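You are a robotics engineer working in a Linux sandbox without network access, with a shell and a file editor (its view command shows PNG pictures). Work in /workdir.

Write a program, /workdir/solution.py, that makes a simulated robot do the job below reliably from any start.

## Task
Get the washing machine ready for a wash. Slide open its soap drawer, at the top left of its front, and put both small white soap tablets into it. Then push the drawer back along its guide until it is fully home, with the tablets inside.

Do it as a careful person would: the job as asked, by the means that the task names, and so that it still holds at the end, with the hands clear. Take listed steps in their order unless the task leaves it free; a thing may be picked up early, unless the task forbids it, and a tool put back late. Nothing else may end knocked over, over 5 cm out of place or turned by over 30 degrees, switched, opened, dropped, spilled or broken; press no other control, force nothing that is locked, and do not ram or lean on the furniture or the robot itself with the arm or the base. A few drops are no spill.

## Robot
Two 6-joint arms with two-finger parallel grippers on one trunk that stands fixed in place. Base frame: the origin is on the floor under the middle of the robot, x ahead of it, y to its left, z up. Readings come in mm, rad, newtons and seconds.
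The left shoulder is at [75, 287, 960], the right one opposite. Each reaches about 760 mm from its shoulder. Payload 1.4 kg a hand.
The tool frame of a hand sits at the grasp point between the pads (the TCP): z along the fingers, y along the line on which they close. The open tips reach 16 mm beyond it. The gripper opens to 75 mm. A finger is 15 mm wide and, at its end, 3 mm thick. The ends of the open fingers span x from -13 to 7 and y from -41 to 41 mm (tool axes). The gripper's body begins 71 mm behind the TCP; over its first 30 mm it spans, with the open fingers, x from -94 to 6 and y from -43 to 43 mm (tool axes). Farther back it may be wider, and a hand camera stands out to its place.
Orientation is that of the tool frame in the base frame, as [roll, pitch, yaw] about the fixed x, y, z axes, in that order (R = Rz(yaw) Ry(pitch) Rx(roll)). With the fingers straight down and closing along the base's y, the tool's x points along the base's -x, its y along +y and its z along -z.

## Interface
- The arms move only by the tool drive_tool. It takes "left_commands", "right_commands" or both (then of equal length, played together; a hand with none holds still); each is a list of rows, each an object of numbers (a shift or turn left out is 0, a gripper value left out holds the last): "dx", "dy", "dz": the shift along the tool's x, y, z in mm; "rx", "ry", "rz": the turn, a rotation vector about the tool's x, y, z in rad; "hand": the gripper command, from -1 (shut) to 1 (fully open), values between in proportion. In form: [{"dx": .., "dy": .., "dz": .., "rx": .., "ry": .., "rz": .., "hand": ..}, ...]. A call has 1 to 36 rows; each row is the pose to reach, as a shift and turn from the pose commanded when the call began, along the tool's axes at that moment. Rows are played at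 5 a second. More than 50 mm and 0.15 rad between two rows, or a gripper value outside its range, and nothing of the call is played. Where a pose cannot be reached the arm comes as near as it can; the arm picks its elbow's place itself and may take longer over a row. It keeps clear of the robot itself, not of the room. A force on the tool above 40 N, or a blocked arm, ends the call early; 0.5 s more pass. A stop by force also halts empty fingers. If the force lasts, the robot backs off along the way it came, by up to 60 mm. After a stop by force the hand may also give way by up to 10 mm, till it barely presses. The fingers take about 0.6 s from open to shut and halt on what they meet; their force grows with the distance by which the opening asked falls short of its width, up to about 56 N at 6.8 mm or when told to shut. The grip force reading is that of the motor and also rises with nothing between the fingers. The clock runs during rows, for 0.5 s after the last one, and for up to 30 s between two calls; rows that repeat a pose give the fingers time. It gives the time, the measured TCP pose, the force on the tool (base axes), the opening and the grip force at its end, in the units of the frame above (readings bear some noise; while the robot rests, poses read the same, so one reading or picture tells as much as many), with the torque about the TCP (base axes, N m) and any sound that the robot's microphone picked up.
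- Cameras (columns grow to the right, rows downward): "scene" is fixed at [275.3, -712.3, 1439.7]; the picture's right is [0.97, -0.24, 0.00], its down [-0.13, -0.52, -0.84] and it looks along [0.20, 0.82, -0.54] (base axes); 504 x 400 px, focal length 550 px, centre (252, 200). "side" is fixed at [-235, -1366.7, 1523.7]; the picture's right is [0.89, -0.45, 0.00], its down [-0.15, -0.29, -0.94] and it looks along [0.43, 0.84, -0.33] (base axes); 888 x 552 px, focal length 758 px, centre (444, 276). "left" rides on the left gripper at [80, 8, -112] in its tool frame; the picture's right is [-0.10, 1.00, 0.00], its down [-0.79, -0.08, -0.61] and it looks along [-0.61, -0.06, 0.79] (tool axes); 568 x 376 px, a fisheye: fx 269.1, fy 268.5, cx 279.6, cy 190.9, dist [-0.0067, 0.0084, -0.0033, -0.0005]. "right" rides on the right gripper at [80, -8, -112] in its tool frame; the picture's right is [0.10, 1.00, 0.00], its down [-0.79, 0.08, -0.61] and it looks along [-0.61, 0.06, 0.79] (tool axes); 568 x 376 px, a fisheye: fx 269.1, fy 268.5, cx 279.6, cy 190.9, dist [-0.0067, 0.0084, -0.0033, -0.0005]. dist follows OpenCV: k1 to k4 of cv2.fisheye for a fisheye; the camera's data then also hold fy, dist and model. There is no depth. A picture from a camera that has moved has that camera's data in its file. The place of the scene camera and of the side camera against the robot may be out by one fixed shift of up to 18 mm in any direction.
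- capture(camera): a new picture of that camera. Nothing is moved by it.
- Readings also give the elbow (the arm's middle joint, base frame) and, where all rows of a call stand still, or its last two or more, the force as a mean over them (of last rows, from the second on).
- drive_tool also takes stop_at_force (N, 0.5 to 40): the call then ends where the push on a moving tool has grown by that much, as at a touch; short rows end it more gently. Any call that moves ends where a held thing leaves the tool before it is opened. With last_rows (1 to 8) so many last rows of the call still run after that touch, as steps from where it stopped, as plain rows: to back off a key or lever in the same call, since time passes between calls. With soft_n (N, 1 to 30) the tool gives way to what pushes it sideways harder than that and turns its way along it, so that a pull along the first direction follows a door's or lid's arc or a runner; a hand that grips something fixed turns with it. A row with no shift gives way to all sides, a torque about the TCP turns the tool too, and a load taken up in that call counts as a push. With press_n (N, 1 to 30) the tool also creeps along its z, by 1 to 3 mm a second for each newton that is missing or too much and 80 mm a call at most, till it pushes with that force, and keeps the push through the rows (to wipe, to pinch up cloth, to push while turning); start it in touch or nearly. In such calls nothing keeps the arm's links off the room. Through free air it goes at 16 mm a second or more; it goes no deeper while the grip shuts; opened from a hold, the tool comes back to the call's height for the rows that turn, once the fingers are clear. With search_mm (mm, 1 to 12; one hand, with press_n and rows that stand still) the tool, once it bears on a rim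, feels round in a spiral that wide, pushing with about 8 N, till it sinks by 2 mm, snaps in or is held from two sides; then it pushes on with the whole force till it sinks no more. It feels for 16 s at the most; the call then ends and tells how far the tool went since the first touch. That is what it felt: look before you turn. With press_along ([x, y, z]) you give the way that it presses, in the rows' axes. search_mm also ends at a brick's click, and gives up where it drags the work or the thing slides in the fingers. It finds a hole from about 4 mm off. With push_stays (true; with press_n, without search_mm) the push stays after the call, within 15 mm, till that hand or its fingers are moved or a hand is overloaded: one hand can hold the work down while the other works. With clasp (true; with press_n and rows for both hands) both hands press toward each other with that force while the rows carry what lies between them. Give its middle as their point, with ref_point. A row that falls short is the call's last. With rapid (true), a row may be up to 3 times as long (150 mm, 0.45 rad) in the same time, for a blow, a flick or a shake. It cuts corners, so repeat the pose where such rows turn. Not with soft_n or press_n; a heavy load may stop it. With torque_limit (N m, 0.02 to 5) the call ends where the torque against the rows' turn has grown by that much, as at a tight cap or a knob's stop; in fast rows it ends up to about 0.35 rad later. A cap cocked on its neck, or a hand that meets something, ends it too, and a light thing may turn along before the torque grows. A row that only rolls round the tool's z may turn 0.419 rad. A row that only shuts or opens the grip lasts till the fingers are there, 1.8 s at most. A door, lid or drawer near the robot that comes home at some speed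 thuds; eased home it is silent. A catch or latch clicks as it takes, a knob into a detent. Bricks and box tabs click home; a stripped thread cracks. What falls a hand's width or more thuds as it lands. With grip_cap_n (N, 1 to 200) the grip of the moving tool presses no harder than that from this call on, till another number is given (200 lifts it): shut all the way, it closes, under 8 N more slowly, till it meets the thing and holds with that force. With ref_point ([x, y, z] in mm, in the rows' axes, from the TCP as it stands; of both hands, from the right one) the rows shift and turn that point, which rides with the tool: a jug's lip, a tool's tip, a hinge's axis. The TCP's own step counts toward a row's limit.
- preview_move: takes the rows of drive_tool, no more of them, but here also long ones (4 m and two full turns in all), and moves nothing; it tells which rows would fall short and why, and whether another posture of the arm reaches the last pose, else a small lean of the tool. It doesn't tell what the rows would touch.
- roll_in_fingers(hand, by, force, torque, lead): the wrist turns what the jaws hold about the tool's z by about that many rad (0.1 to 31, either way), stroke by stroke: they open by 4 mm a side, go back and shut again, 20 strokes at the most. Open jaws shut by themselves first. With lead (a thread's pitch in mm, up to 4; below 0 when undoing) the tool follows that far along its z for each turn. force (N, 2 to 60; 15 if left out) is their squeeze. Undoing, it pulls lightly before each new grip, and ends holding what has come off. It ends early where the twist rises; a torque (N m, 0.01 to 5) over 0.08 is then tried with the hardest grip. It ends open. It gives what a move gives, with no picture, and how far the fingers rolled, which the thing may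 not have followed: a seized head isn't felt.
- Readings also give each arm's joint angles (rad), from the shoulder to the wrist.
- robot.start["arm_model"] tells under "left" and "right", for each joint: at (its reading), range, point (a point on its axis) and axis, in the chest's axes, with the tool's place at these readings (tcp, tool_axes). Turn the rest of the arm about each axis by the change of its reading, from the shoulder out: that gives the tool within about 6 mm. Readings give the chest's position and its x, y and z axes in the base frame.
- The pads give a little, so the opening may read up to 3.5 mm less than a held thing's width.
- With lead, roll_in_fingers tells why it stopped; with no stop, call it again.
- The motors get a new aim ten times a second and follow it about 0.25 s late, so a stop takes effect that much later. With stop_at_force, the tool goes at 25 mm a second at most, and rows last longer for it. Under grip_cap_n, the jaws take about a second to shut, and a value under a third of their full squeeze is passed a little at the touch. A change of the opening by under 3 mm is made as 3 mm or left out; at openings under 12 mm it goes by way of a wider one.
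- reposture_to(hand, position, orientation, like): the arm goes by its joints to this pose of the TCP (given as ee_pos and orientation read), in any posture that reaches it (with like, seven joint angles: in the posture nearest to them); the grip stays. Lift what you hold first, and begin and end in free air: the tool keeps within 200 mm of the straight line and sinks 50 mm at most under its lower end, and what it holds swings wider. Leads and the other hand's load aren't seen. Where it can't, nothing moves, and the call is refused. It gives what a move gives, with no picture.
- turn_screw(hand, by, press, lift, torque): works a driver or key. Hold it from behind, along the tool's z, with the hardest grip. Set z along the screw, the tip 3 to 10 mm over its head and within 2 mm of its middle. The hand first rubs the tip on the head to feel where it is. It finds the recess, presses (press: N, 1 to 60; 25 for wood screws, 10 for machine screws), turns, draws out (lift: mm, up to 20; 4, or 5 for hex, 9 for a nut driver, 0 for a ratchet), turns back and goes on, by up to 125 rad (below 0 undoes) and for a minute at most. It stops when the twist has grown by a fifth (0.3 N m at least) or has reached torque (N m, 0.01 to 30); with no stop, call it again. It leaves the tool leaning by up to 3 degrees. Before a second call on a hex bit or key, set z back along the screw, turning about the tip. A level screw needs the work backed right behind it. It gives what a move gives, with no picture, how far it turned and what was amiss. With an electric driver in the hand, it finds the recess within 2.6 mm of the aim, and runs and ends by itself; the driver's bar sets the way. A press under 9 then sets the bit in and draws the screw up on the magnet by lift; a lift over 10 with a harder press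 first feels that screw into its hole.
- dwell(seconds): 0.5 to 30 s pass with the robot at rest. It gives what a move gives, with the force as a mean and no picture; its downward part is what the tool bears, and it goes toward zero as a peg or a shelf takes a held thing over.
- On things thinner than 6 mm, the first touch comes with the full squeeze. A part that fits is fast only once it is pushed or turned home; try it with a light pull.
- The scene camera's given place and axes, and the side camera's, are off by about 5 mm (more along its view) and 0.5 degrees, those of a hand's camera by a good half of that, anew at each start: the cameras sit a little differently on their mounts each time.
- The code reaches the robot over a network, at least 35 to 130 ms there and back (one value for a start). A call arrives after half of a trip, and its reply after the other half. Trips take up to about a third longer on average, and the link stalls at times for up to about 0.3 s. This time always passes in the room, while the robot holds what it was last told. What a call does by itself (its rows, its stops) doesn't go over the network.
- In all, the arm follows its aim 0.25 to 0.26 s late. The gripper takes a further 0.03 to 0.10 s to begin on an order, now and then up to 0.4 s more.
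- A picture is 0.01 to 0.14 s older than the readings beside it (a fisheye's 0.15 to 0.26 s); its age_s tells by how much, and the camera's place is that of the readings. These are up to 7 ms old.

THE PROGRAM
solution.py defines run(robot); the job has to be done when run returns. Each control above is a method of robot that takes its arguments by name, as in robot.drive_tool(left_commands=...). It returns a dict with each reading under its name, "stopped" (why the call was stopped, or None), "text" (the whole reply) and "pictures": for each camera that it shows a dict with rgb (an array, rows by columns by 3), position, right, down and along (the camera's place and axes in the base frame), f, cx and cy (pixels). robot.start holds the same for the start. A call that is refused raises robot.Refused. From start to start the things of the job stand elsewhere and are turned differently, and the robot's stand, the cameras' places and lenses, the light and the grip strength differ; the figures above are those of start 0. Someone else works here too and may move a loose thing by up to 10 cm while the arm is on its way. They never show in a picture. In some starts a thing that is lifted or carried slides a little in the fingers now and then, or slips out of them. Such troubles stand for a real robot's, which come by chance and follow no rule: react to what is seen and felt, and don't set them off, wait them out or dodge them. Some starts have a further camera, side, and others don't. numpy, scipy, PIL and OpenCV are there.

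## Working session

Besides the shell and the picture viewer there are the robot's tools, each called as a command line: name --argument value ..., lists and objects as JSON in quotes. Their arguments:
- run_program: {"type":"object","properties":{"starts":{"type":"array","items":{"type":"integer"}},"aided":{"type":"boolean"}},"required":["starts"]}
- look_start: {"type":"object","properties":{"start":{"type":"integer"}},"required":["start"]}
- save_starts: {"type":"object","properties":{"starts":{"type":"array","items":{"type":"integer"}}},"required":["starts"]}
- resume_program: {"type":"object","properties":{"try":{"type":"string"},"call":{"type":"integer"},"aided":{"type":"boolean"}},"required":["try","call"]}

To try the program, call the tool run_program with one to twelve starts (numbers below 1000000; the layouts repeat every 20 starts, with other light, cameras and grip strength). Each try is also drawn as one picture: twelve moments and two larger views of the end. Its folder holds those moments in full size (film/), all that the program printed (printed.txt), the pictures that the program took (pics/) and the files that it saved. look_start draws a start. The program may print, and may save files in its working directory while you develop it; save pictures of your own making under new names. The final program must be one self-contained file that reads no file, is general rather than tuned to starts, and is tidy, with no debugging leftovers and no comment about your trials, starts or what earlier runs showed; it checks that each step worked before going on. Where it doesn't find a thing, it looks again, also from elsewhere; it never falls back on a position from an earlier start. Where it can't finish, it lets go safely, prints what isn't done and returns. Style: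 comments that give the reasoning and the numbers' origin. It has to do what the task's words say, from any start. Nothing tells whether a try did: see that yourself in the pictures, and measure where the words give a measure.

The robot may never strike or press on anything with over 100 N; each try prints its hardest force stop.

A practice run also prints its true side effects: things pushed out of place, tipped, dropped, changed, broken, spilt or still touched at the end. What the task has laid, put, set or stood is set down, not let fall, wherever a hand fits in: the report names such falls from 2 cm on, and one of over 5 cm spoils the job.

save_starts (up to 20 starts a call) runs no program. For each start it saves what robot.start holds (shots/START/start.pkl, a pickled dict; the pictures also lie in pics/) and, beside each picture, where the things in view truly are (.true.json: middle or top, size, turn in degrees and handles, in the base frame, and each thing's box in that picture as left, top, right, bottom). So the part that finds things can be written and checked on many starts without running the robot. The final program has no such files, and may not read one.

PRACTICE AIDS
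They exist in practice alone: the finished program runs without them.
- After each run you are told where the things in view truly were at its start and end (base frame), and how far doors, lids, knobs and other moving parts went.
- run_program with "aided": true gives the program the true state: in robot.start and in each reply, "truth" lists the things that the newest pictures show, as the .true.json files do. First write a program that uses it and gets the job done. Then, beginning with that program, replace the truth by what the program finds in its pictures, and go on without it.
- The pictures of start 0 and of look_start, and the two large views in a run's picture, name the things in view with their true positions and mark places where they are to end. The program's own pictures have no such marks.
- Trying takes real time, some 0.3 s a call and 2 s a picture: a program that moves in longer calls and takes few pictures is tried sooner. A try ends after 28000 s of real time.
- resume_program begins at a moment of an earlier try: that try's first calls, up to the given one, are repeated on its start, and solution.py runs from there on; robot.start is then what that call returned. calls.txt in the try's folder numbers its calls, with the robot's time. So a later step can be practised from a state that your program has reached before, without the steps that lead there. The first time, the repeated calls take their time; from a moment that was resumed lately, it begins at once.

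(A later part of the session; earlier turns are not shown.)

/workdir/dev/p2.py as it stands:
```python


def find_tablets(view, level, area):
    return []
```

```bash
cd /workdir/dev; ls; cat build.sh; cat p1.py
```

```text
G.pkl
ba.pkl
ba.py
ba2.py
ba3.py
base.py
build.sh
e1.py
e2.py
e3.py
e4.py
e5.py
fing.py
geo.py
harness.py
ov.py
p1.py
p2.py
p3.py
p4.py
plan0.py
t1.py
t2.py
t3.py
t4.py
t5.py
t6.py
t7.py
t8.py
tools.py
view.py
#!/bin/bash
cd /workdir/dev
cat p1.py p2.py p3.py p4.py > ../solution.py
if [ "$1" != final ]; then echo "USE_TRUTH=${1:-False}" >> ../solution.py; cat harness.py >> ../solution.py; fi
python3 -c "import ast;ast.parse(open('/workdir/solution.py').read())"
"""Put two soap tablets into the drawer of a washing machine and push it home.

The left hand pinches the drawer's handle, draws it out and keeps hold of it,
the right hand brings the tablets, and the left hand pushes the drawer home.

The arms are soft and their readings are off by millimetres and degrees, which
is as much as a tablet is high. So before each close approach the hand's own
camera is matched against a line drawing of the machine, and all plans are made
in the machine's frame: origin on the floor under the front of the shut
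drawer's handle, u to the right, d into the machine, z up. Lengths are in mm.
"""
import cv2
import numpy as np
from scipy.ndimage import map_coordinates
from scipy.spatial.transform import Rotation

DEG = np.pi / 180


class Trouble(Exception):
    """A step failed in a way that its own retries could not mend."""


# ------------------------------------------------------------------ geometry
# Poses are 4 x 4 matrices. All helpers also take stacks of them.

def pose(position, axes):
    position, axes = np.asarray(position, float), np.asarray(axes, float)
    result = np.zeros(np.broadcast_shapes(position.shape[:-1], axes.shape[:-2]) + (4, 4))
    result[..., :3, :3], result[..., :3, 3], result[..., 3, 3] = axes, position, 1
    return result


def turned(vector):
    return Rotation.from_rotvec(vector).as_matrix()


def yawed(angle):
    return turned(np.multiply.outer(angle, [0, 0, 1]))


def nudge(step):
    """The pose for a shift (first three numbers) and a rotation vector (last three)."""
    return pose(step[..., :3], turned(step[..., 3:6]))


def step_between(start, end):
    """The shift and rotation vector that lead from one pose to another, in its axes."""
    relative = np.linalg.inv(start) @ end
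    return np.r_[relative[:3, 3], Rotation.from_matrix(relative[:3, :3]).as_rotvec()]


def placed(where, points):
    """Points (n x 3) given in a pose's own frame, in the frame around it."""
    return np.asarray(points) @ np.swapaxes(where[..., :3, :3], -1, -2) + where[..., None, :3, 3]


def shifted(where, shift):
    return pose(where[..., :3, 3] + shift, where[..., :3, :3])


def aimed(heading, tilt, roll=0.0):
    """Tool axes: fingers tilted from straight down toward a heading, the camera
    under them, and then rolled about their own length."""
    return yawed(heading) @ turned(np.multiply.outer(np.pi - tilt, [0, 1, 0])) @ yawed(roll)


def along_line(corners, spacing):
    """Evenly spread points on a polyline, with its direction at each."""
    corners = np.asarray(corners, float)
    points, directions = [], []
    for a, b in zip(corners[:-1], corners[1:]):
        length = np.linalg.norm(b - a)
        count = max(1, round(length / spacing))
        points.append(a + np.outer((np.arange(count) + 0.5) / count, b - a))
        directions.append(np.tile((b - a) / length, (count, 1)))
    return np.vstack(points), np.vstack(directions)


def evolve(score, population, rounds, keep=60):
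    """The fittest rows of a population, best first, after some rounds of breeding.

    Children differ from a parent by the difference of two others, so the search
    narrows by itself and needs no step sizes."""
    random = np.random.default_rng(0)
    for _ in range(rounds):
        best = population[np.argsort(-score(population))[:keep]]
        a, b, c = best[random.integers(keep, size=(3, 12 * keep))]
        population = np.vstack([best, a + random.uniform(0.1, 0.8, (len(a), 1)) * (b - c)])
    return population[np.argsort(-score(population))[:keep]]


# --------------------------------------------------------------- the machine
# Its sizes were measured from pictures of it; only its place is unknown.

TOP, FRONT, LEFT, RIGHT = 850.0, 24.0, -105.4, 483.3
TRAVEL = 200.0
TRAY_FLOOR, TRAY_RIM, TRAY_FRONT = 741.0, 813.7, 46.4
TRAY_WALLS = (-79.4, 6.2, 49.6, 90.4)       # the wide compartment is the first
PANEL = (-101.4, 107.6, 732.3, 821.7)       # the drawer's front: left, right, bottom, top
PANEL_BACK = 44.0
HANDLE = (-57.3, 62.5, 742.8, 766.3)
HANDLE_FRONT = -1.1
DISPLAY = (313.3, 456.7, 782.2, 810.6)
DISPLAY_FRONT = 20.9
DIAL, DIAL_RADIUS = (185.0, 1.8, 776.0), 20.2
SEAMS = (727.1, 827.9, 109.9)               # round the control strip: lower, upper, upright
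TABLET = np.array([36.0, 24.0, 14.0])

# How a line shows: any change of brightness, the border of something dark
# (drawn anticlockwise as seen), a thin dark line, a thin bright line.
STEP, BORDER, GROOVE, RIDGE = range(4)


class Drawing:
    """Points on lines, each with the line's direction, its kind, and whether it
    rides with the drawer."""

    def __init__(self, lines, spacing):
        parts = [along_line(corners, spacing) for corners, _, _ in lines]
        counts = [len(points) for points, _ in parts]
        self.points = np.vstack([points for points, _ in parts])
        self.directions = np.vstack([directions for _, directions in parts])
        self.kinds = np.repeat([kind for _, kind, _ in lines], counts)
        self.rides = np.repeat([rides for _, _, rides in lines], counts)

    def keep(self, chosen):
        for name in ("points", "directions", "kinds", "rides"):
            setattr(self, name, getattr(self, name)[chosen])
        return self

    def at(self, opening):
        return self.points - np.multiply.outer(np.multiply.outer(opening, self.rides), [0, 1, 0])


def upright_rectangle(sides, depth):
    left, right, bottom, top = sides
    return [(left, depth, bottom), (right, depth, bottom), (right, depth, top),
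            (left, depth, top), (left, depth, bottom)]


def machine_drawing(opening, with_handle):
    """The lines of the machine that show in any light."""
    lower, upper, upright = SEAMS
    shut = opening < 30
    seam_start = (LEFT if shut else upright) + 8
    angles = np.linspace(0, 2 * np.pi, 17)
    dial = DIAL + DIAL_RADIUS * np.c_[np.cos(angles), 0 * angles, np.sin(angles)]
    fixed = [([(seam_start, FRONT, z), (RIGHT - 8, FRONT, z)], GROOVE) for z in (lower, upper)]
    fixed += [([(u, FRONT + 2, 560), (u, FRONT + 2, 720)], STEP) for u in (LEFT, RIGHT)]
    fixed += [(upright_rectangle(DISPLAY, DISPLAY_FRONT), BORDER), (dial, BORDER),
              ([(LEFT, FRONT + 10, TOP - 2), (LEFT, FRONT + 250, TOP - 2)], STEP)]
    riding = []
    if with_handle:
        left, right, _, top = HANDLE
        riding += [(upright_rectangle(HANDLE, HANDLE_FRONT), STEP),
                   ([(left, HANDLE_FRONT, top), (left, FRONT, top),
                     (right, FRONT, top), (right, HANDLE_FRONT, top)], STEP)]
    if shut:
        fixed.append(([(upright, FRONT, lower + 5), (upright, FRONT, upper - 5)], GROOVE))
    else:
        left, right, bottom, top = PANEL
        fixed.append(([(LEFT + 10, FRONT + 1, upper + 2), (upright - 10, FRONT + 1, upper + 2)], STEP))
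        riding += [([(u, TRAY_FRONT + 6, TRAY_RIM), (u, TRAY_FRONT + 170, TRAY_RIM)], RIDGE)
                   for u in TRAY_WALLS]
        riding += [([(u, FRONT + 2, bottom + 5), (u, FRONT + 2, top - 5)], STEP) for u in (left, right)]
        riding += [([(left + 5, PANEL_BACK, top), (right - 5, PANEL_BACK, top)], STEP),
                   ([(left + 5, FRONT, bottom), (right - 5, FRONT, bottom)], STEP)]
    return Drawing([line + (0,) for line in fixed] + [line + (1,) for line in riding], 7)


def in_sight(eye, points, opening):
    """Which points no part of the machine hides. The parts are drawn a little
    small, so that they do not hide their own edges."""
    back = PANEL_BACK - opening
    parts = [((LEFT + 2, FRONT + 3, 0), (RIGHT - 1, 620, TOP - 4)),
             ((PANEL[0] + 1, FRONT + 2.5 - opening, PANEL[2] + 1), (PANEL[1] - 1, back - 1, PANEL[3] - 1)),
             ((HANDLE[0] + 1, HANDLE_FRONT + 1 - opening, HANDLE[2] + 1),
              (HANDLE[1] - 1, FRONT - 1 - opening, HANDLE[3] - 1)),
             (np.add(DIAL, (-20, 2, -20)), np.add(DIAL, (20, FRONT, 20)))]
    parts += [((u - 1, back, TRAY_FLOOR), (u + 1, FRONT + 5, TRAY_RIM - 3)) for u in TRAY_WALLS]
    parts.append(((TRAY_WALLS[0], back, TRAY_FLOOR - 4), (TRAY_WALLS[-1], FRONT + 5, TRAY_FLOOR - 1)))
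    rays = points - eye + 1e-9
    seen = np.ones(points.shape[:-1], bool)
    for low, high in parts:
        a, b = (low - eye) / rays, (high - eye) / rays
        enter, leave = np.minimum(a, b).max(-1), np.maximum(a, b).min(-1)
        seen &= (enter > leave) | (enter > 1) | (leave < 0)
    return seen


# ------------------------------------------------------------------ pictures

# One finger as its camera sees it (tool axes, y from the pad outward), measured
# on the gripper: down its back to the tip, and up the inner edge.
FINGER_OUTLINE = np.array([(7, 23.4, -50.9), (7, 7.5, -12.7), (7, 2.7, 14), (7, 0, 14),
                           (-5.2, 0, 14), (-22.7, 0, -9), (-40.4, 0, -37)])


def both_fingers(points, gap):
    one = np.asarray(points, float) + [0, gap / 2, 0]
    return one, one * [1, -1, 1]


class View:
    """A picture from a hand's camera, with the means to match lines in it."""

    HEADINGS = 16

    def __init__(self, picture):
        self.picture = picture
        self.rgb = np.asarray(picture["rgb"], np.float32)
        # In log brightness a contrast is the same in dim and in bright light.
        self.grey = np.log(cv2.GaussianBlur(self.rgb.mean(2), (0, 0), 0.6) + 10)
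        rows, columns = np.indices(self.grey.shape)
        # The lens is black from a little over one radian off its axis.
        self.free = np.hypot(columns - picture["cx"], rows - picture["cy"]) < 1.03 * picture["f"]
        self.free[:4] = self.free[-4:] = self.free[:, :4] = self.free[:, -4:] = False

    def project(self, camera, points):
        """Pixels of points for a camera at that pose (OpenCV's fisheye model)."""
        x, y, z = np.moveaxis((points - camera[..., None, :3, 3]) @ camera[..., :3, :3], -1, 0)
        radius = np.hypot(x, y) + 1e-9
        angle = np.minimum(np.arctan2(radius, z), 1.5)
        scale = angle * np.polyval([*self.picture["dist"][::-1], 1], angle * angle) / radius
        return np.stack([self.picture["cx"] + self.picture["f"] * scale * x,
                         self.picture["cy"] + self.picture["fy"] * scale * y], -1)

    def normals(self, camera, points, directions):
        run = self.project(camera, points + 0.1 * directions) - self.project(camera, points)
        run /= np.linalg.norm(run, axis=-1, keepdims=True) + 1e-9
        return np.stack([-run[..., 1], run[..., 0]], -1)

    def index(self, pixels):
        rows, columns = self.grey.shape
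        return (np.clip(pixels[..., 1] + 0.5, 0, rows - 1).astype(int),
                np.clip(pixels[..., 0] + 0.5, 0, columns - 1).astype(int))

    def heading(self, normals):
        angle = np.arctan2(normals[..., 1], normals[..., 0])
        return np.round(angle * self.HEADINGS / (2 * np.pi)).astype(int) % self.HEADINGS

    def hide_hand(self, mount, gap):
        """Leave out what the fingers, and the gripper's body behind them, cover."""
        covered = np.zeros(self.grey.shape, np.uint8)
        outline = np.vstack([FINGER_OUTLINE, [(-75, 0, -47), (-96, 0, -64), (7, 25, -64)]])
        for finger in both_fingers(outline, gap):
            pixels = self.project(mount, along_line(np.vstack([finger, finger[:1]]), 3)[0])
            cv2.fillPoly(covered, [np.int32(pixels)], 1)
        (left, top), (right, _) = np.int32(self.project(mount, np.array([(7, -62, -59), (7, 62, -59.0)])))
        covered[top:, left:right] = 1
        self.free &= cv2.dilate(covered, np.ones((11, 11))) == 0

    def line_maps(self, reach, half):
        """For each kind of line and each heading of its normal: how clearly such
        a line passes within reach of a pixel, from 0 to 1 (0.5 at contrast half)."""
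        smooth = cv2.GaussianBlur(self.grey, (0, 0), 0.9)
        gy, gx = np.gradient(smooth)
        (gxy, gxx), gyy = np.gradient(gx), np.gradient(gy, axis=0)
        maps = np.zeros((4, self.HEADINGS) + smooth.shape, np.float32)
        disc = cv2.getStructuringElement(cv2.MORPH_ELLIPSE, (2 * reach + 1,) * 2)
        for k in range(self.HEADINGS):
            angle = 2 * np.pi * k / self.HEADINGS
            c, s = np.float32(np.cos(angle)), np.float32(np.sin(angle))
            rise, sideways = c * gx + s * gy, np.abs(c * gy - s * gx)
            bend = 3 * (c * c * gxx + 2 * c * s * gxy + s * s * gyy)
            for kind, contrast in ((BORDER, rise - sideways), (GROOVE, bend - np.abs(rise) - sideways),
                                   (RIDGE, -bend - np.abs(rise) - sideways)):
                contrast = np.maximum(3 * contrast, 0) * self.free
                near = cv2.dilate(contrast / (contrast + half), disc)
                maps[kind, k] = cv2.GaussianBlur(near, (0, 0), 0.5 + reach / 2)
        maps[STEP] = np.maximum(maps[BORDER], np.roll(maps[BORDER], self.HEADINGS // 2, 0))
        return maps

    def nearest_lines(self, pixels, normals, kinds, reach):
        """How far along its normal each point's line really lies, and its contrast."""
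        offsets = np.arange(-reach - 2, reach + 2.01, 0.25)
        runs = normals[:, None, None, ::-1] * [1, -1] * np.arange(-2, 3)[:, None]
        grid = pixels[:, None, None] + offsets[:, None, None] * normals[:, None, None] + runs
        profile = map_coordinates(self.grey, [grid[..., 1], grid[..., 0]], order=1, mode="nearest").mean(2)
        before, middle, after = profile[:, :-16], profile[:, 8:-8], profile[:, 16:]
        rise = profile[:, 12:-4] - profile[:, 4:-12]
        contrast = np.choose(kinds[:, None], [np.abs(rise), rise, np.minimum(before, after) - middle,
                                              middle - np.maximum(before, after)])
        best = contrast.argmax(1)
        inside = (best > 0) & (best < contrast.shape[1] - 1)
        return offsets[8:-8][best], np.maximum(contrast.max(1), 0) * inside

    def fit(self, scene, drawing, guess, mean, covariance, reaches, clear=0.12):
        """Adjust some unknowns till a drawing lies on the picture's lines.

        scene(unknowns) gives the camera's pose and the drawing's points; mean and
        covariance say what is known beforehand. Returns the unknowns, their new
        covariance and, for each point, how well a line bears it out (0 to 1)."""
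        unknowns, prior = np.array(guess, float), np.linalg.inv(covariance)
        probes = 1e-3 * np.sqrt(np.diag(covariance))
        for reach in reaches:
            camera, points = scene(unknowns)
            pixels, normals = self.project(camera, points), self.normals(camera, points, drawing.directions)
            offsets, contrast = self.nearest_lines(pixels, normals, drawing.kinds, reach)
            trust = np.minimum(contrast / clear, 1) * self.free[self.index(pixels)]
            moved = self.project(*scene(unknowns + np.diag(probes))) - pixels
            slopes = (moved * normals).sum(-1).T / probes
            change, misfit = np.zeros(len(unknowns)), offsets
            for _ in range(6):
                support = trust / (1 + (3 * misfit / reach) ** 2)
                # Neighbouring points err alike, so each counts as good to half the reach only.
                weighted = slopes.T * support / (reach / 2) ** 2
                information = weighted @ slopes + prior
                change = np.linalg.solve(information, weighted @ offsets + prior @ (mean - unknowns))
                misfit = offsets - slopes @ change
            unknowns += change
        return unknowns, np.linalg.inv(information), support


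def find_mount(view, nominal, gap):
    """The camera's pose on its gripper. The given one is off by about 2.5 mm and
    0.3 degrees; the dark fingers in the picture tell the rest."""
    one, other = both_fingers(FINGER_OUTLINE, gap)
    drawing = Drawing([(one, BORDER, 0), (other[::-1], BORDER, 0)], 3.5)
    spread = np.diag(np.square([3, 3, 3, 0.3 * DEG, 0.3 * DEG, 0.3 * DEG]))
    error, _, support = view.fit(lambda e: (nominal @ nudge(e), drawing.points), drawing,
                                 np.zeros(6), np.zeros(6), spread, (14, 10, 6, 4, 3, 2))
    return nominal @ nudge(error), support.mean()


class Belief:
    """Where one hand stands to the machine, kept up as by a Kalman filter.

    The state is the machine's place and yaw in the arm's readings (0-3), the
    shift and turn of the true tool from the read one (4-9), and how far the
    drawer is out (10)."""

    # The readings are off by some mm and 2 to 6 degrees, all axes together.
    FRESH = np.array([25, 25, 4, 6 * DEG, 6, 6, 6, 2.5 * DEG, 2.5 * DEG, 2.5 * DEG, 2])

    def __init__(self, state, spread):
        self.state, self.covariance = np.array(state, float), np.diag(np.square(spread))

    @staticmethod
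    def machine(state):
        return pose(state[..., :3], yawed(state[..., 3]))

    @classmethod
    def true_tool(cls, state, reading):
        """The tool's pose in the machine's frame when the arm reads this pose."""
        return np.linalg.inv(cls.machine(state)) @ reading @ nudge(state[..., 4:10])

    def reading_for(self, tool):
        return self.machine(self.state) @ tool @ np.linalg.inv(nudge(self.state[4:10]))

    def loosen(self, step):
        """The arm's error changes with its posture: the more, the farther it went."""
        way = np.linalg.norm(step[:3]) / 200 + np.linalg.norm(step[3:])
        self.covariance[4:10, 4:10] += np.diag(np.repeat([1.5 + 2 * way, (0.4 + 0.7 * way) * DEG], 3) ** 2)

    def set_opening(self, opening, spread):
        self.state[10], self.covariance[10], self.covariance[:, 10] = opening, 0, 0
        self.covariance[10, 10] = spread ** 2

    def update(self, view, reading, mount, with_handle, guesses=None):
        """Match the machine's drawing to a picture. Returns the share of its points
        that lie on lines there; the belief changes only if that is convincing."""
        drawing = machine_drawing(self.state[10], with_handle)

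        def scene(state):
            return self.true_tool(state, reading) @ mount, drawing.at(state[..., 10])

        def surprise(states):
            off = states - self.state
            return (off @ np.linalg.inv(self.covariance) * off).sum(-1) / 2

        camera, points = scene(self.state)
        drawing.keep(in_sight(camera[:3, 3], points, self.state[10])
                     & view.free[view.index(view.project(camera, points))])
        if len(drawing.points) < 40:
            return 0.0
        headings = view.heading(view.normals(*scene(self.state), drawing.directions))
        if guesses is None:
            guesses = np.random.default_rng(0).multivariate_normal(self.state, self.covariance, 6000)
        # Blurred maps first: the drawing may start some 30 pixels off its lines.
        for reach in (4, 1):
            maps = view.line_maps(reach, 0.1)

            def score(states):
                where = view.index(view.project(*scene(states)))
                return maps[(drawing.kinds, headings) + where].sum(-1) - surprise(states) / 2

            guesses = evolve(score, guesses, 3)
        fits = [view.fit(scene, drawing, guess, self.state, self.covariance, (5, 4, 3, 2.5, 2.5))
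                for guess in guesses[:24:4]]
        state, covariance, support = max(fits, key=lambda fit: fit[2].sum() - surprise(fit[0]) / 2)
        self.debug = (drawing, scene(state), support, state, surprise(state))
        if support.mean() > MATCH:
            self.state, self.covariance = state, covariance
        return support.mean()


MATCH = 0.3


def find_machine(view, reading, mount):
    """A first belief from the two dark marks on the white control strip, the
    display and the copper dial; None if the machine's lines do not bear it out."""
    display = [(u, DISPLAY_FRONT, np.mean(DISPLAY[2:])) for u in np.linspace(*DISPLAY[:2], 7)[1:-1]]
    dial = np.add(DIAL, [(0, 0, 0), (10, 0, 0), (-10, 0, 0), (0, 0, 8), (0, 0, -8)])
    by_display = [(u, FRONT, z) for u, z in ((245, 795), (285, 795), (370, 750), (410, 750), (350, 840), (420, 840))]
    by_dial = [(u, FRONT, z) for u, z in ((125, 776), (245, 776), (185, 840), (185, 715), (50, 795), (-50, 795))]
    marks = np.vstack([display, dial, by_display, by_dial])
    # Copper is dark in the blue channel.
    blue = np.log(cv2.GaussianBlur(view.rgb[..., 2], (0, 0), 2) + 10)

    def score(states):
        where = view.index(view.project(Belief.true_tool(states, reading) @ mount, marks))
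        shade, hidden = blue[where], ~view.free[where]
        dark, light = np.where(hidden, 6, shade)[:, :10], np.where(hidden, 3, shade)[:, 10:]
        strip = light.mean(1) - light.std(1)
        return (np.minimum(strip - dark[:, :5].mean(1), 1.2) + np.minimum(strip - dark[:, 5:].mean(1), 0.8)
                + 0.5 * strip - 0.02 * np.square(states[:, 4:] / Belief.FRESH[4:]).sum(1))

    # Anywhere within the arms' reach, its front more or less toward the robot.
    random = np.random.default_rng(0)
    states = random.normal(0, Belief.FRESH, (150000, 11))
    states[:, [0, 1, 3]] = random.uniform([400, -350, -160 * DEG], [850, 250, -70 * DEG], (len(states), 3))
    states = evolve(score, states, 4, keep=150)
    belief = Belief(np.r_[states[0, :4], np.zeros(7)], Belief.FRESH * np.r_[2, 2, 1, 2, np.ones(7)])
    start = belief.state.copy()
    belief.state = states[0]
    guesses = states[random.integers(40, size=6000)] + random.normal(0, Belief.FRESH / 4, (6000, 11))
    quality = belief.update(view, reading, mount, True, guesses)
    return belief if quality > MATCH else None
```

```bash
cd /workdir/dev; cat p2.py; cat p3.py
```

```text
def find_tablets(view, level, area):
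    return []


# ------------------------------------------------------------------ the arms
# Link lengths and joint ranges are those of robot.start["arm_model"].

SHOULDERS = {"left": np.array([60, 300, 960.0]), "right": np.array([60, -300, 960.0])}
UPPER_ARM, FOREARM, ELBOW_OFFSET = 264.0, np.hypot(245, 60), np.arctan2(60, 245)
STRETCH = 513.0                 # shoulder to wrist, 3 mm short of a straight arm
TIP = 16.0                      # the fingertips, beyond the TCP


def arm_slack(side, reading):
    """What is left of the arm's stretch (mm) and of its tightest joint range
    (hundredths of a rad) at a pose. Below zero the pose is out of reach."""
    x, z = reading[..., :3, 0], reading[..., :3, 2]
    wrist = reading[..., :3, 3] - 44 * x - 166.3 * z - SHOULDERS[side]
    outward = wrist * [1, 1, 0] / np.linalg.norm(wrist[..., :2], axis=-1, keepdims=True)
    across = np.cross([0, 0, 1], outward)
    pitch = np.arctan2(-z[..., 2], (z * outward).sum(-1))
    yaw = np.arcsin(np.clip((z * across).sum(-1), -1, 1))
    unrolled = -outward * np.sin(pitch)[..., None] - np.multiply.outer(np.cos(pitch), [0, 0, 1])
    roll = np.arccos(np.clip((x * unrolled).sum(-1), -1, 1))
    out = (wrist * outward).sum(-1) - 20 - 74 * np.cos(pitch)
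    up = wrist[..., 2] + 74 * np.sin(pitch)
    span = np.hypot(out, up)
    bend = np.arccos(np.clip((span ** 2 - UPPER_ARM ** 2 - FOREARM ** 2) / (2 * UPPER_ARM * FOREARM), -1, 1))
    shoulder = np.arctan2(out, up) - np.arctan2(FOREARM * np.sin(bend), UPPER_ARM + FOREARM * np.cos(bend))
    elbow = bend + ELBOW_OFFSET
    ranges = [3.05 - elbow, 1.52 - np.abs(pitch + np.pi / 2 - shoulder - elbow), 1.53 - np.abs(yaw), 2.06 - roll]
    return STRETCH - span, 100 * np.min(ranges, 0)


def hand_shape(gap):
    """Points on the edges of a gripper (tool axes): fingers, body and camera."""
    finger = [[(7, 3, 16), (7, 7, -11), (7, 23, -52), (7, 23, -66), (-96, 14, -64), (-96, 14, -51),
               (-75, 12, -47), (-55, 9, -37), (-30, 5, -9), (-8, 3, 16)],
              [(7, 0, -50), (7, 0, 16), (-8, 0, 16), (-30, 0, -9), (-55, 0, -37), (-96, 0, -51)]]
    lines = [side for line in finger for side in both_fingers(line, gap)]
    lines += [[(6, 43, z), (6, -43, z), (-94, -43, z), (-94, 43, z), (6, 43, z)] for z in (-66, -88)]
    lines += [[(-14, y, -120), (71, y, -120), (87, y, -104), (103, y, -120), (87, y, -136), (71, y, -120)]
              for y in (-22, 22)]
    return np.vstack([along_line(line, 9)[0] for line in lines] + lines)


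def tool_at(stance):
    """The tool's pose for a stance: the place (u, d, z) of the middle between the
    fingertips, and the heading, tilt and roll of aimed()."""
    stance = np.asarray(stance, float)
    axes = aimed(stance[..., 3], stance[..., 4], stance[..., 5])
    return pose(stance[..., :3] - TIP * axes[..., 2], axes)


class Hand:
    """One arm with its gripper and camera."""

    def __init__(self, robot, side):
        self.robot, self.side, self.reply = robot, side, robot.start
        # Rows count from the commanded pose, which no reading tells; so it is kept here.
        self.command = self.looked_from = self.reading()
        self.belief = None
        picture = robot.start["pictures"][side]
        axes = Rotation.from_matrix(np.transpose([picture[name] for name in ("right", "down", "along")]))
        self.nominal = np.linalg.inv(self.reading()) @ pose(picture["position"], axes.as_matrix())
        self.mount, self.mount_match = find_mount(View(picture), self.nominal, self.gap())

    def reading(self):
        angles = self.reply[self.side + "_orientation"]
        return pose(self.reply[self.side + "_ee_pos"], Rotation.from_euler("xyz", angles).as_matrix())

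    def gap(self):
        return self.reply[self.side + "_finger_gap"]

    def force(self):
        return np.array(self.reply[self.side + "_ft_force"])

    def tool(self):
        return Belief.true_tool(self.belief.state, self.reading())

    def slack(self, tools):
        return np.minimum(*arm_slack(self.side, self.belief.reading_for(tools)))

    def play(self, poses, gap=None, pace=25.0, rest=1, **options):
        """Go through poses (as read) at pace mm a row. False if the call was stopped."""
        track, last = [], self.command
        for goal in poses:
            # A pose beyond reach would be cut short unnoticed, and the command lost track of.
            stretch = min(arm_slack(self.side, goal)[0], 0)
            inward = (SHOULDERS[self.side] - goal[:3, 3]) * [1, 1, 0]
            goal = shifted(goal, -1.1 * stretch * inward / np.linalg.norm(inward))
            step = step_between(last, goal)
            count = int(max(np.linalg.norm(step[:3]) / pace, np.linalg.norm(step[3:]) / (0.004 * pace))) + 1
            track += [last @ nudge(step * (k + 1) / count) for k in range(count)]
            last = goal
        track += [last] * rest
        for first in range(0, len(track), 36):
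            part = track[first:first + 36]
            rows = [dict(zip(("dx", "dy", "dz", "rx", "ry", "rz"), step_between(self.command, goal).tolist()))
                    for goal in part]
            if gap is not None:
                rows[0]["hand"] = float(np.clip(gap / 37.5 - 1, -1, 1))
            self.reply = self.robot.drive_tool(**{self.side + "_commands": rows}, **options)
            self.command = part[-1]
            if self.reply["stopped"]:
                self.command = self.reading()
                return False
        return True

    def grip(self, gap, **options):
        """Set the fingers; they may start 0.5 s late and take a second."""
        self.play([], gap, rest=7, **options)

    def go(self, tools, **options):
        return self.play(self.belief.reading_for(np.reshape(tools, (-1, 4, 4))), **options)

    def steer(self, tool, tolerance, tries=8):
        """Bring the measured pose to a goal. Friction leaves the arm up to 15 mm
        from its command, so the command is moved by what is missing, but no more
        than 22 mm past the goal: that presses with about 20 N at the most.
        Returns what is still missing, in the machine's axes."""
        goal = self.belief.reading_for(tool)
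        for _ in range(tries):
            error = step_between(self.reading(), goal)
            if np.linalg.norm(error[:3]) < tolerance and np.linalg.norm(error[3:]) < tolerance * DEG:
                break
            lead = step_between(goal, self.command @ nudge(error))
            lead[:3] *= min(1, 22 / np.linalg.norm(lead[:3]))
            lead[3:] *= min(1, 4 * DEG / np.linalg.norm(lead[3:]))
            if not self.play([goal @ nudge(lead)], pace=6):
                break
        return tool[:3, 3] - self.tool()[:3, 3]

    def glide(self, tools):
        """Follow close-set poses, making up for the arm's lag at each."""
        for tool in tools:
            self.steer(tool, 1.0, tries=1)
            if self.reply["stopped"]:
                return False
        return True

    def touch_down(self, tool):
        """Sink onto the surface that a pose lies on. The arm is soft (a third of a
        newton per mm, downward), so a touch shows as a hand that stays behind."""
        for _ in range(7):
            before = self.tool()[2, 3]
            self.steer(pose(np.r_[tool[:2, 3], before - 5], tool[:3, :3]), 0, tries=1)
            height = self.tool()[2, 3]
            if before - height < 1.5 and height < tool[2, 3] + 12 or height < tool[2, 3] - 12:
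                return

    def photograph(self):
        view = View(self.robot.capture(camera=self.side)["pictures"][self.side])
        # The fingers show badly against a dark floor; then a later picture has to do.
        if self.mount_match < 0.7 and self.gap() > 40:
            self.mount, self.mount_match = max((self.mount, self.mount_match),
                                               find_mount(view, self.nominal, self.gap()), key=lambda m: m[1])
        view.hide_hand(self.mount, self.gap())
        return view

    def look(self):
        """Take a picture and bring the belief up to date. Returns the view, with
        the camera's pose in the machine's frame and how well the drawing matched."""
        view = self.photograph()
        self.belief.loosen(step_between(self.looked_from, self.reading()))
        self.looked_from = self.reading()
        view.match = self.belief.update(view, self.reading(), self.mount, self.side == "left")
        view.camera = self.tool() @ self.mount
        return view


# ------------------------------------------------------------------ planning

def tablet_corners(tablet):
    """The eight corners of a tablet given as (u, d, z of its underside, yaw)."""
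    unit = np.array([(x, y, z) for z in (0, 1) for x, y in ((-.5, -.5), (.5, -.5), (.5, .5), (-.5, .5))])
    return placed(pose(tablet[:3], yawed(tablet[3])), unit * TABLET)


class Ground:
    """A height map of all that the right hand has to stay above."""

    CORNER, CELLS = np.array([-300, -600]), (1000, 900)     # one cell a millimetre

    def __init__(self, opening, tablets, berth):
        front = TRAY_FRONT - opening
        blocks = [(TRAY_WALLS[0], TRAY_WALLS[1], front, FRONT, TRAY_FLOOR),
                  (LEFT, TRAY_WALLS[0] + 2, front, FRONT, TRAY_RIM),
                  (TRAY_WALLS[1] - 2, TRAY_WALLS[3] + 3, front, FRONT, TRAY_RIM),
                  (LEFT, PANEL[1] + 2, HANDLE_FRONT - opening, front + 2, PANEL[3] + 4),
                  (DIAL[0] - 28, DIAL[0] + 28, 0, FRONT, DIAL[2] + 28),
                  (LEFT - 3, RIGHT + 5, FRONT, 400, TOP),
                  (-150, 170, -600, -30 - opening, 880),      # the left hand, on the handle
                  (-300, LEFT - 25, -600, 400, 1500)]         # a wall may stand beside the machine
        self.heights = np.zeros(self.CELLS, np.float32)
        for u0, u1, d0, d1, height in blocks:
            self.cover([(u0, d0), (u1, d0), (u1, d1), (u0, d1)], height)
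        for tablet in tablets:
            self.cover(tablet_corners(tablet)[:4, :2], tablet[2] + TABLET[2])
        self.heights = cv2.dilate(self.heights, cv2.getStructuringElement(cv2.MORPH_ELLIPSE, (2 * berth + 1,) * 2))

    def cover(self, outline, height):
        block = cv2.fillConvexPoly(np.zeros_like(self.heights), np.int32(np.round(outline - self.CORNER)), float(height))
        np.maximum(self.heights, block, out=self.heights)

    def rise(self, tools, points):
        """How far each tool has to rise for its points to be clear (below 0: may sink).
        A turned hand errs most far from its tips, so there more room is kept."""
        world = placed(tools, points)
        cells = np.clip(np.round(world[..., :2] - self.CORNER), 0, np.array(self.CELLS[::-1]) - 1).astype(int)
        room = np.clip(0.06 * (np.linalg.norm(points - [0, 0, TIP], axis=1) - 30), 0, 6)
        return (self.heights[cells[..., 1], cells[..., 0]] + room - world[..., 2]).max(-1)


def route(hand, stances, ground, points, spacing, room=0.0):
    """Poses along straight lines between stances, each tilted further till the arm
    reaches it and raised till it clears the ground by room."""
    stances, weights = np.array(stances, float), np.array([1, 1, 1, 120, 120, 120])
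    track = [stances[:1]] if len(stances) == 1 else []
    for a, b in zip(stances[:-1], stances[1:]):
        track.append(np.linspace(a, b, int(np.linalg.norm((b - a) * weights) / spacing) + 2)[1:])
    track = np.vstack(track)
    for _ in range(50):
        tools = tool_at(track)
        short, low = (hand.slack(tools) < 2) & (track[:, 4] < 75 * DEG), ground.rise(tools, points) + room > 0.5
        if not (short | low).any():
            break
        track[:, 4] += short * 0.5 * DEG
        track[:, 2] += low * 1.5
    return tool_at(track)


def best_stance(cost, low, high):
    """The cheapest numbers within bounds, and their cost."""
    def score(numbers):
        return -cost(np.clip(numbers, low, high))

    start = np.random.default_rng(0).uniform(low, high, (4000, len(low)))
    best = np.clip(evolve(score, start, 14, keep=40)[:1], low, high)
    return best[0], cost(best)[0]


HANDLE_OPENING = 50.0       # the handle is 24 mm high: 13 mm to spare on either side


def plan_handle(hand):
    """A stance that pinches the shut drawer's handle from above and below.

    Flat fingers get the deepest hold on its lip, but at the end of the pull the
    wrist's range calls for some slant; turning the hand a little eases that."""
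    shape = hand_shape(HANDLE_OPENING)

    def stances(numbers):
        u, heading, tilt = numbers.T
        stance = np.c_[u, 0 * u, 0 * u + np.mean(HANDLE[2:]) - 1, heading, tilt, 0 * u + 90 * DEG]
        stance[:, 1] = FRONT - 2.5 - placed(tool_at(stance), shape)[..., 1].max(1)
        return stance

    def cost(numbers):
        stance = stances(numbers)
        tools = tool_at(stance)
        slack = np.min([hand.slack(shifted(tools, [0, -out, 0])) for out in (0, TRAVEL / 2, TRAVEL)], 0)
        overhang = LEFT - 10 - placed(tools, shape)[..., 0].min(1)
        return (((78 - stance[:, 4] / DEG) / 4) ** 2 + ((90 - stance[:, 3] / DEG) / 10) ** 2 + 0.02 * np.abs(stance[:, 0] - 15)
                + 5 * np.maximum(7 - slack, 0) + 5 * np.maximum(overhang, 0))

    numbers, _ = best_stance(cost, [-20, 60 * DEG, 55 * DEG], [45, 110 * DEG, 80 * DEG])
    return stances(numbers[None])[0]


def plan_grasp(hand, tablet, others, opening):
    """A stance and an opening of the fingers that take a tablet, and their cost.

    Far out the arm reaches only with slanted fingers, so the fingers' squareness to
    the tablet, their being level, and room for the camera have to be traded off."""
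    ground = Ground(opening, others, 3)
    plans = []
    for width, yaw in ((TABLET[1], tablet[3] + np.pi / 2), (TABLET[0], tablet[3])):
        across, along = yawed(yaw)[:, 0], yawed(yaw)[:, 1]
        for spare in (24, 14):
            shape = hand_shape(width + spare)
            tips = np.vstack(both_fingers([(7, 0, TIP), (-8, 0, TIP)], width))

            def stances(numbers):
                axes = aimed(*numbers.T[:3])
                # The pads bear about 7 mm up from their tips; those end 1 mm above the top.
                place = tablet[:3] + np.outer(numbers[:, 3], along) + 7 * axes[..., 2]
                place[:, 2] = tablet[2] + 1 - ((tips - [0, 0, TIP]) @ axes[:, 2].T).min(0)
                return np.c_[place, numbers[:, :3]]

            def cost(numbers):
                tools = tool_at(stances(numbers))
                closing = tools[:, :3, 1]
                askew = np.arctan2(np.abs(closing @ along), np.abs(closing @ across)) / DEG
                slope = np.abs(closing[:, 2])
                # The lower of two open fingers may rest on the top: the arm gives way.
                blocked = ground.rise(tools, shape) - slope * spare / 2
                return ((askew / 9) ** 2 + (slope / 0.13) ** 2 + ((numbers[:, 1] / DEG - 30) / 20) ** 2
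                        + (numbers[:, 3] / 4) ** 2 + (numbers[:, 2] / (60 * DEG)) ** 2
                        + 3 * np.maximum(4 - hand.slack(tools), 0) + 3 * np.maximum(blocked, 0))

            numbers, value = best_stance(cost, [80 * DEG, 10 * DEG, -60 * DEG, -9], [210 * DEG, 70 * DEG, 60 * DEG, 9])
            # Across its width a tablet is held best, and wide fingers forgive more.
            plans.append((value + (width > TABLET[1]) + 3 * (spare < 24), stances(numbers[None])[0], width, width + spare))
    return min(plans, key=lambda plan: plan[0])


def plan_release(hand, load, held, ground, opening):
    """The stance that brings a held tablet lowest in the wide compartment. load are
    the points of hand and tablet, held is the tablet's pose in the tool."""
    front = TRAY_FRONT - opening

    def stances(numbers):
        stance = np.c_[numbers[:, :2], np.full(len(numbers), TRAY_FLOOR), numbers[:, 2:]]
        stance[:, 2] += ground.rise(tool_at(stance), load) + 2
        return stance

    def cost(numbers):
        tools = tool_at(stances(numbers))
        tablet = tools @ held
        off_middle = np.abs(tablet[:, 0, 3] - np.mean(TRAY_WALLS[:2]))
        # Level and toward the drawer's front, where it leaves room for the next one.
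        return (tablet[:, 2, 3] - TRAY_FLOOR + 30 * (1 - tablet[:, 2, 2]) + 0.1 * off_middle
                + 0.03 * (tablet[:, 1, 3] - front) + 3 * np.abs(numbers[:, 4])
                + 5 * np.maximum(3 - hand.slack(tools), 0))

    numbers, _ = best_stance(cost, [TRAY_WALLS[0] + 15, front + 25, 130 * DEG, 10 * DEG, -35 * DEG],
                             [TRAY_WALLS[1] - 15, FRONT - 35, 205 * DEG, 60 * DEG, 35 * DEG])
    return stances(numbers[None])[0]
```

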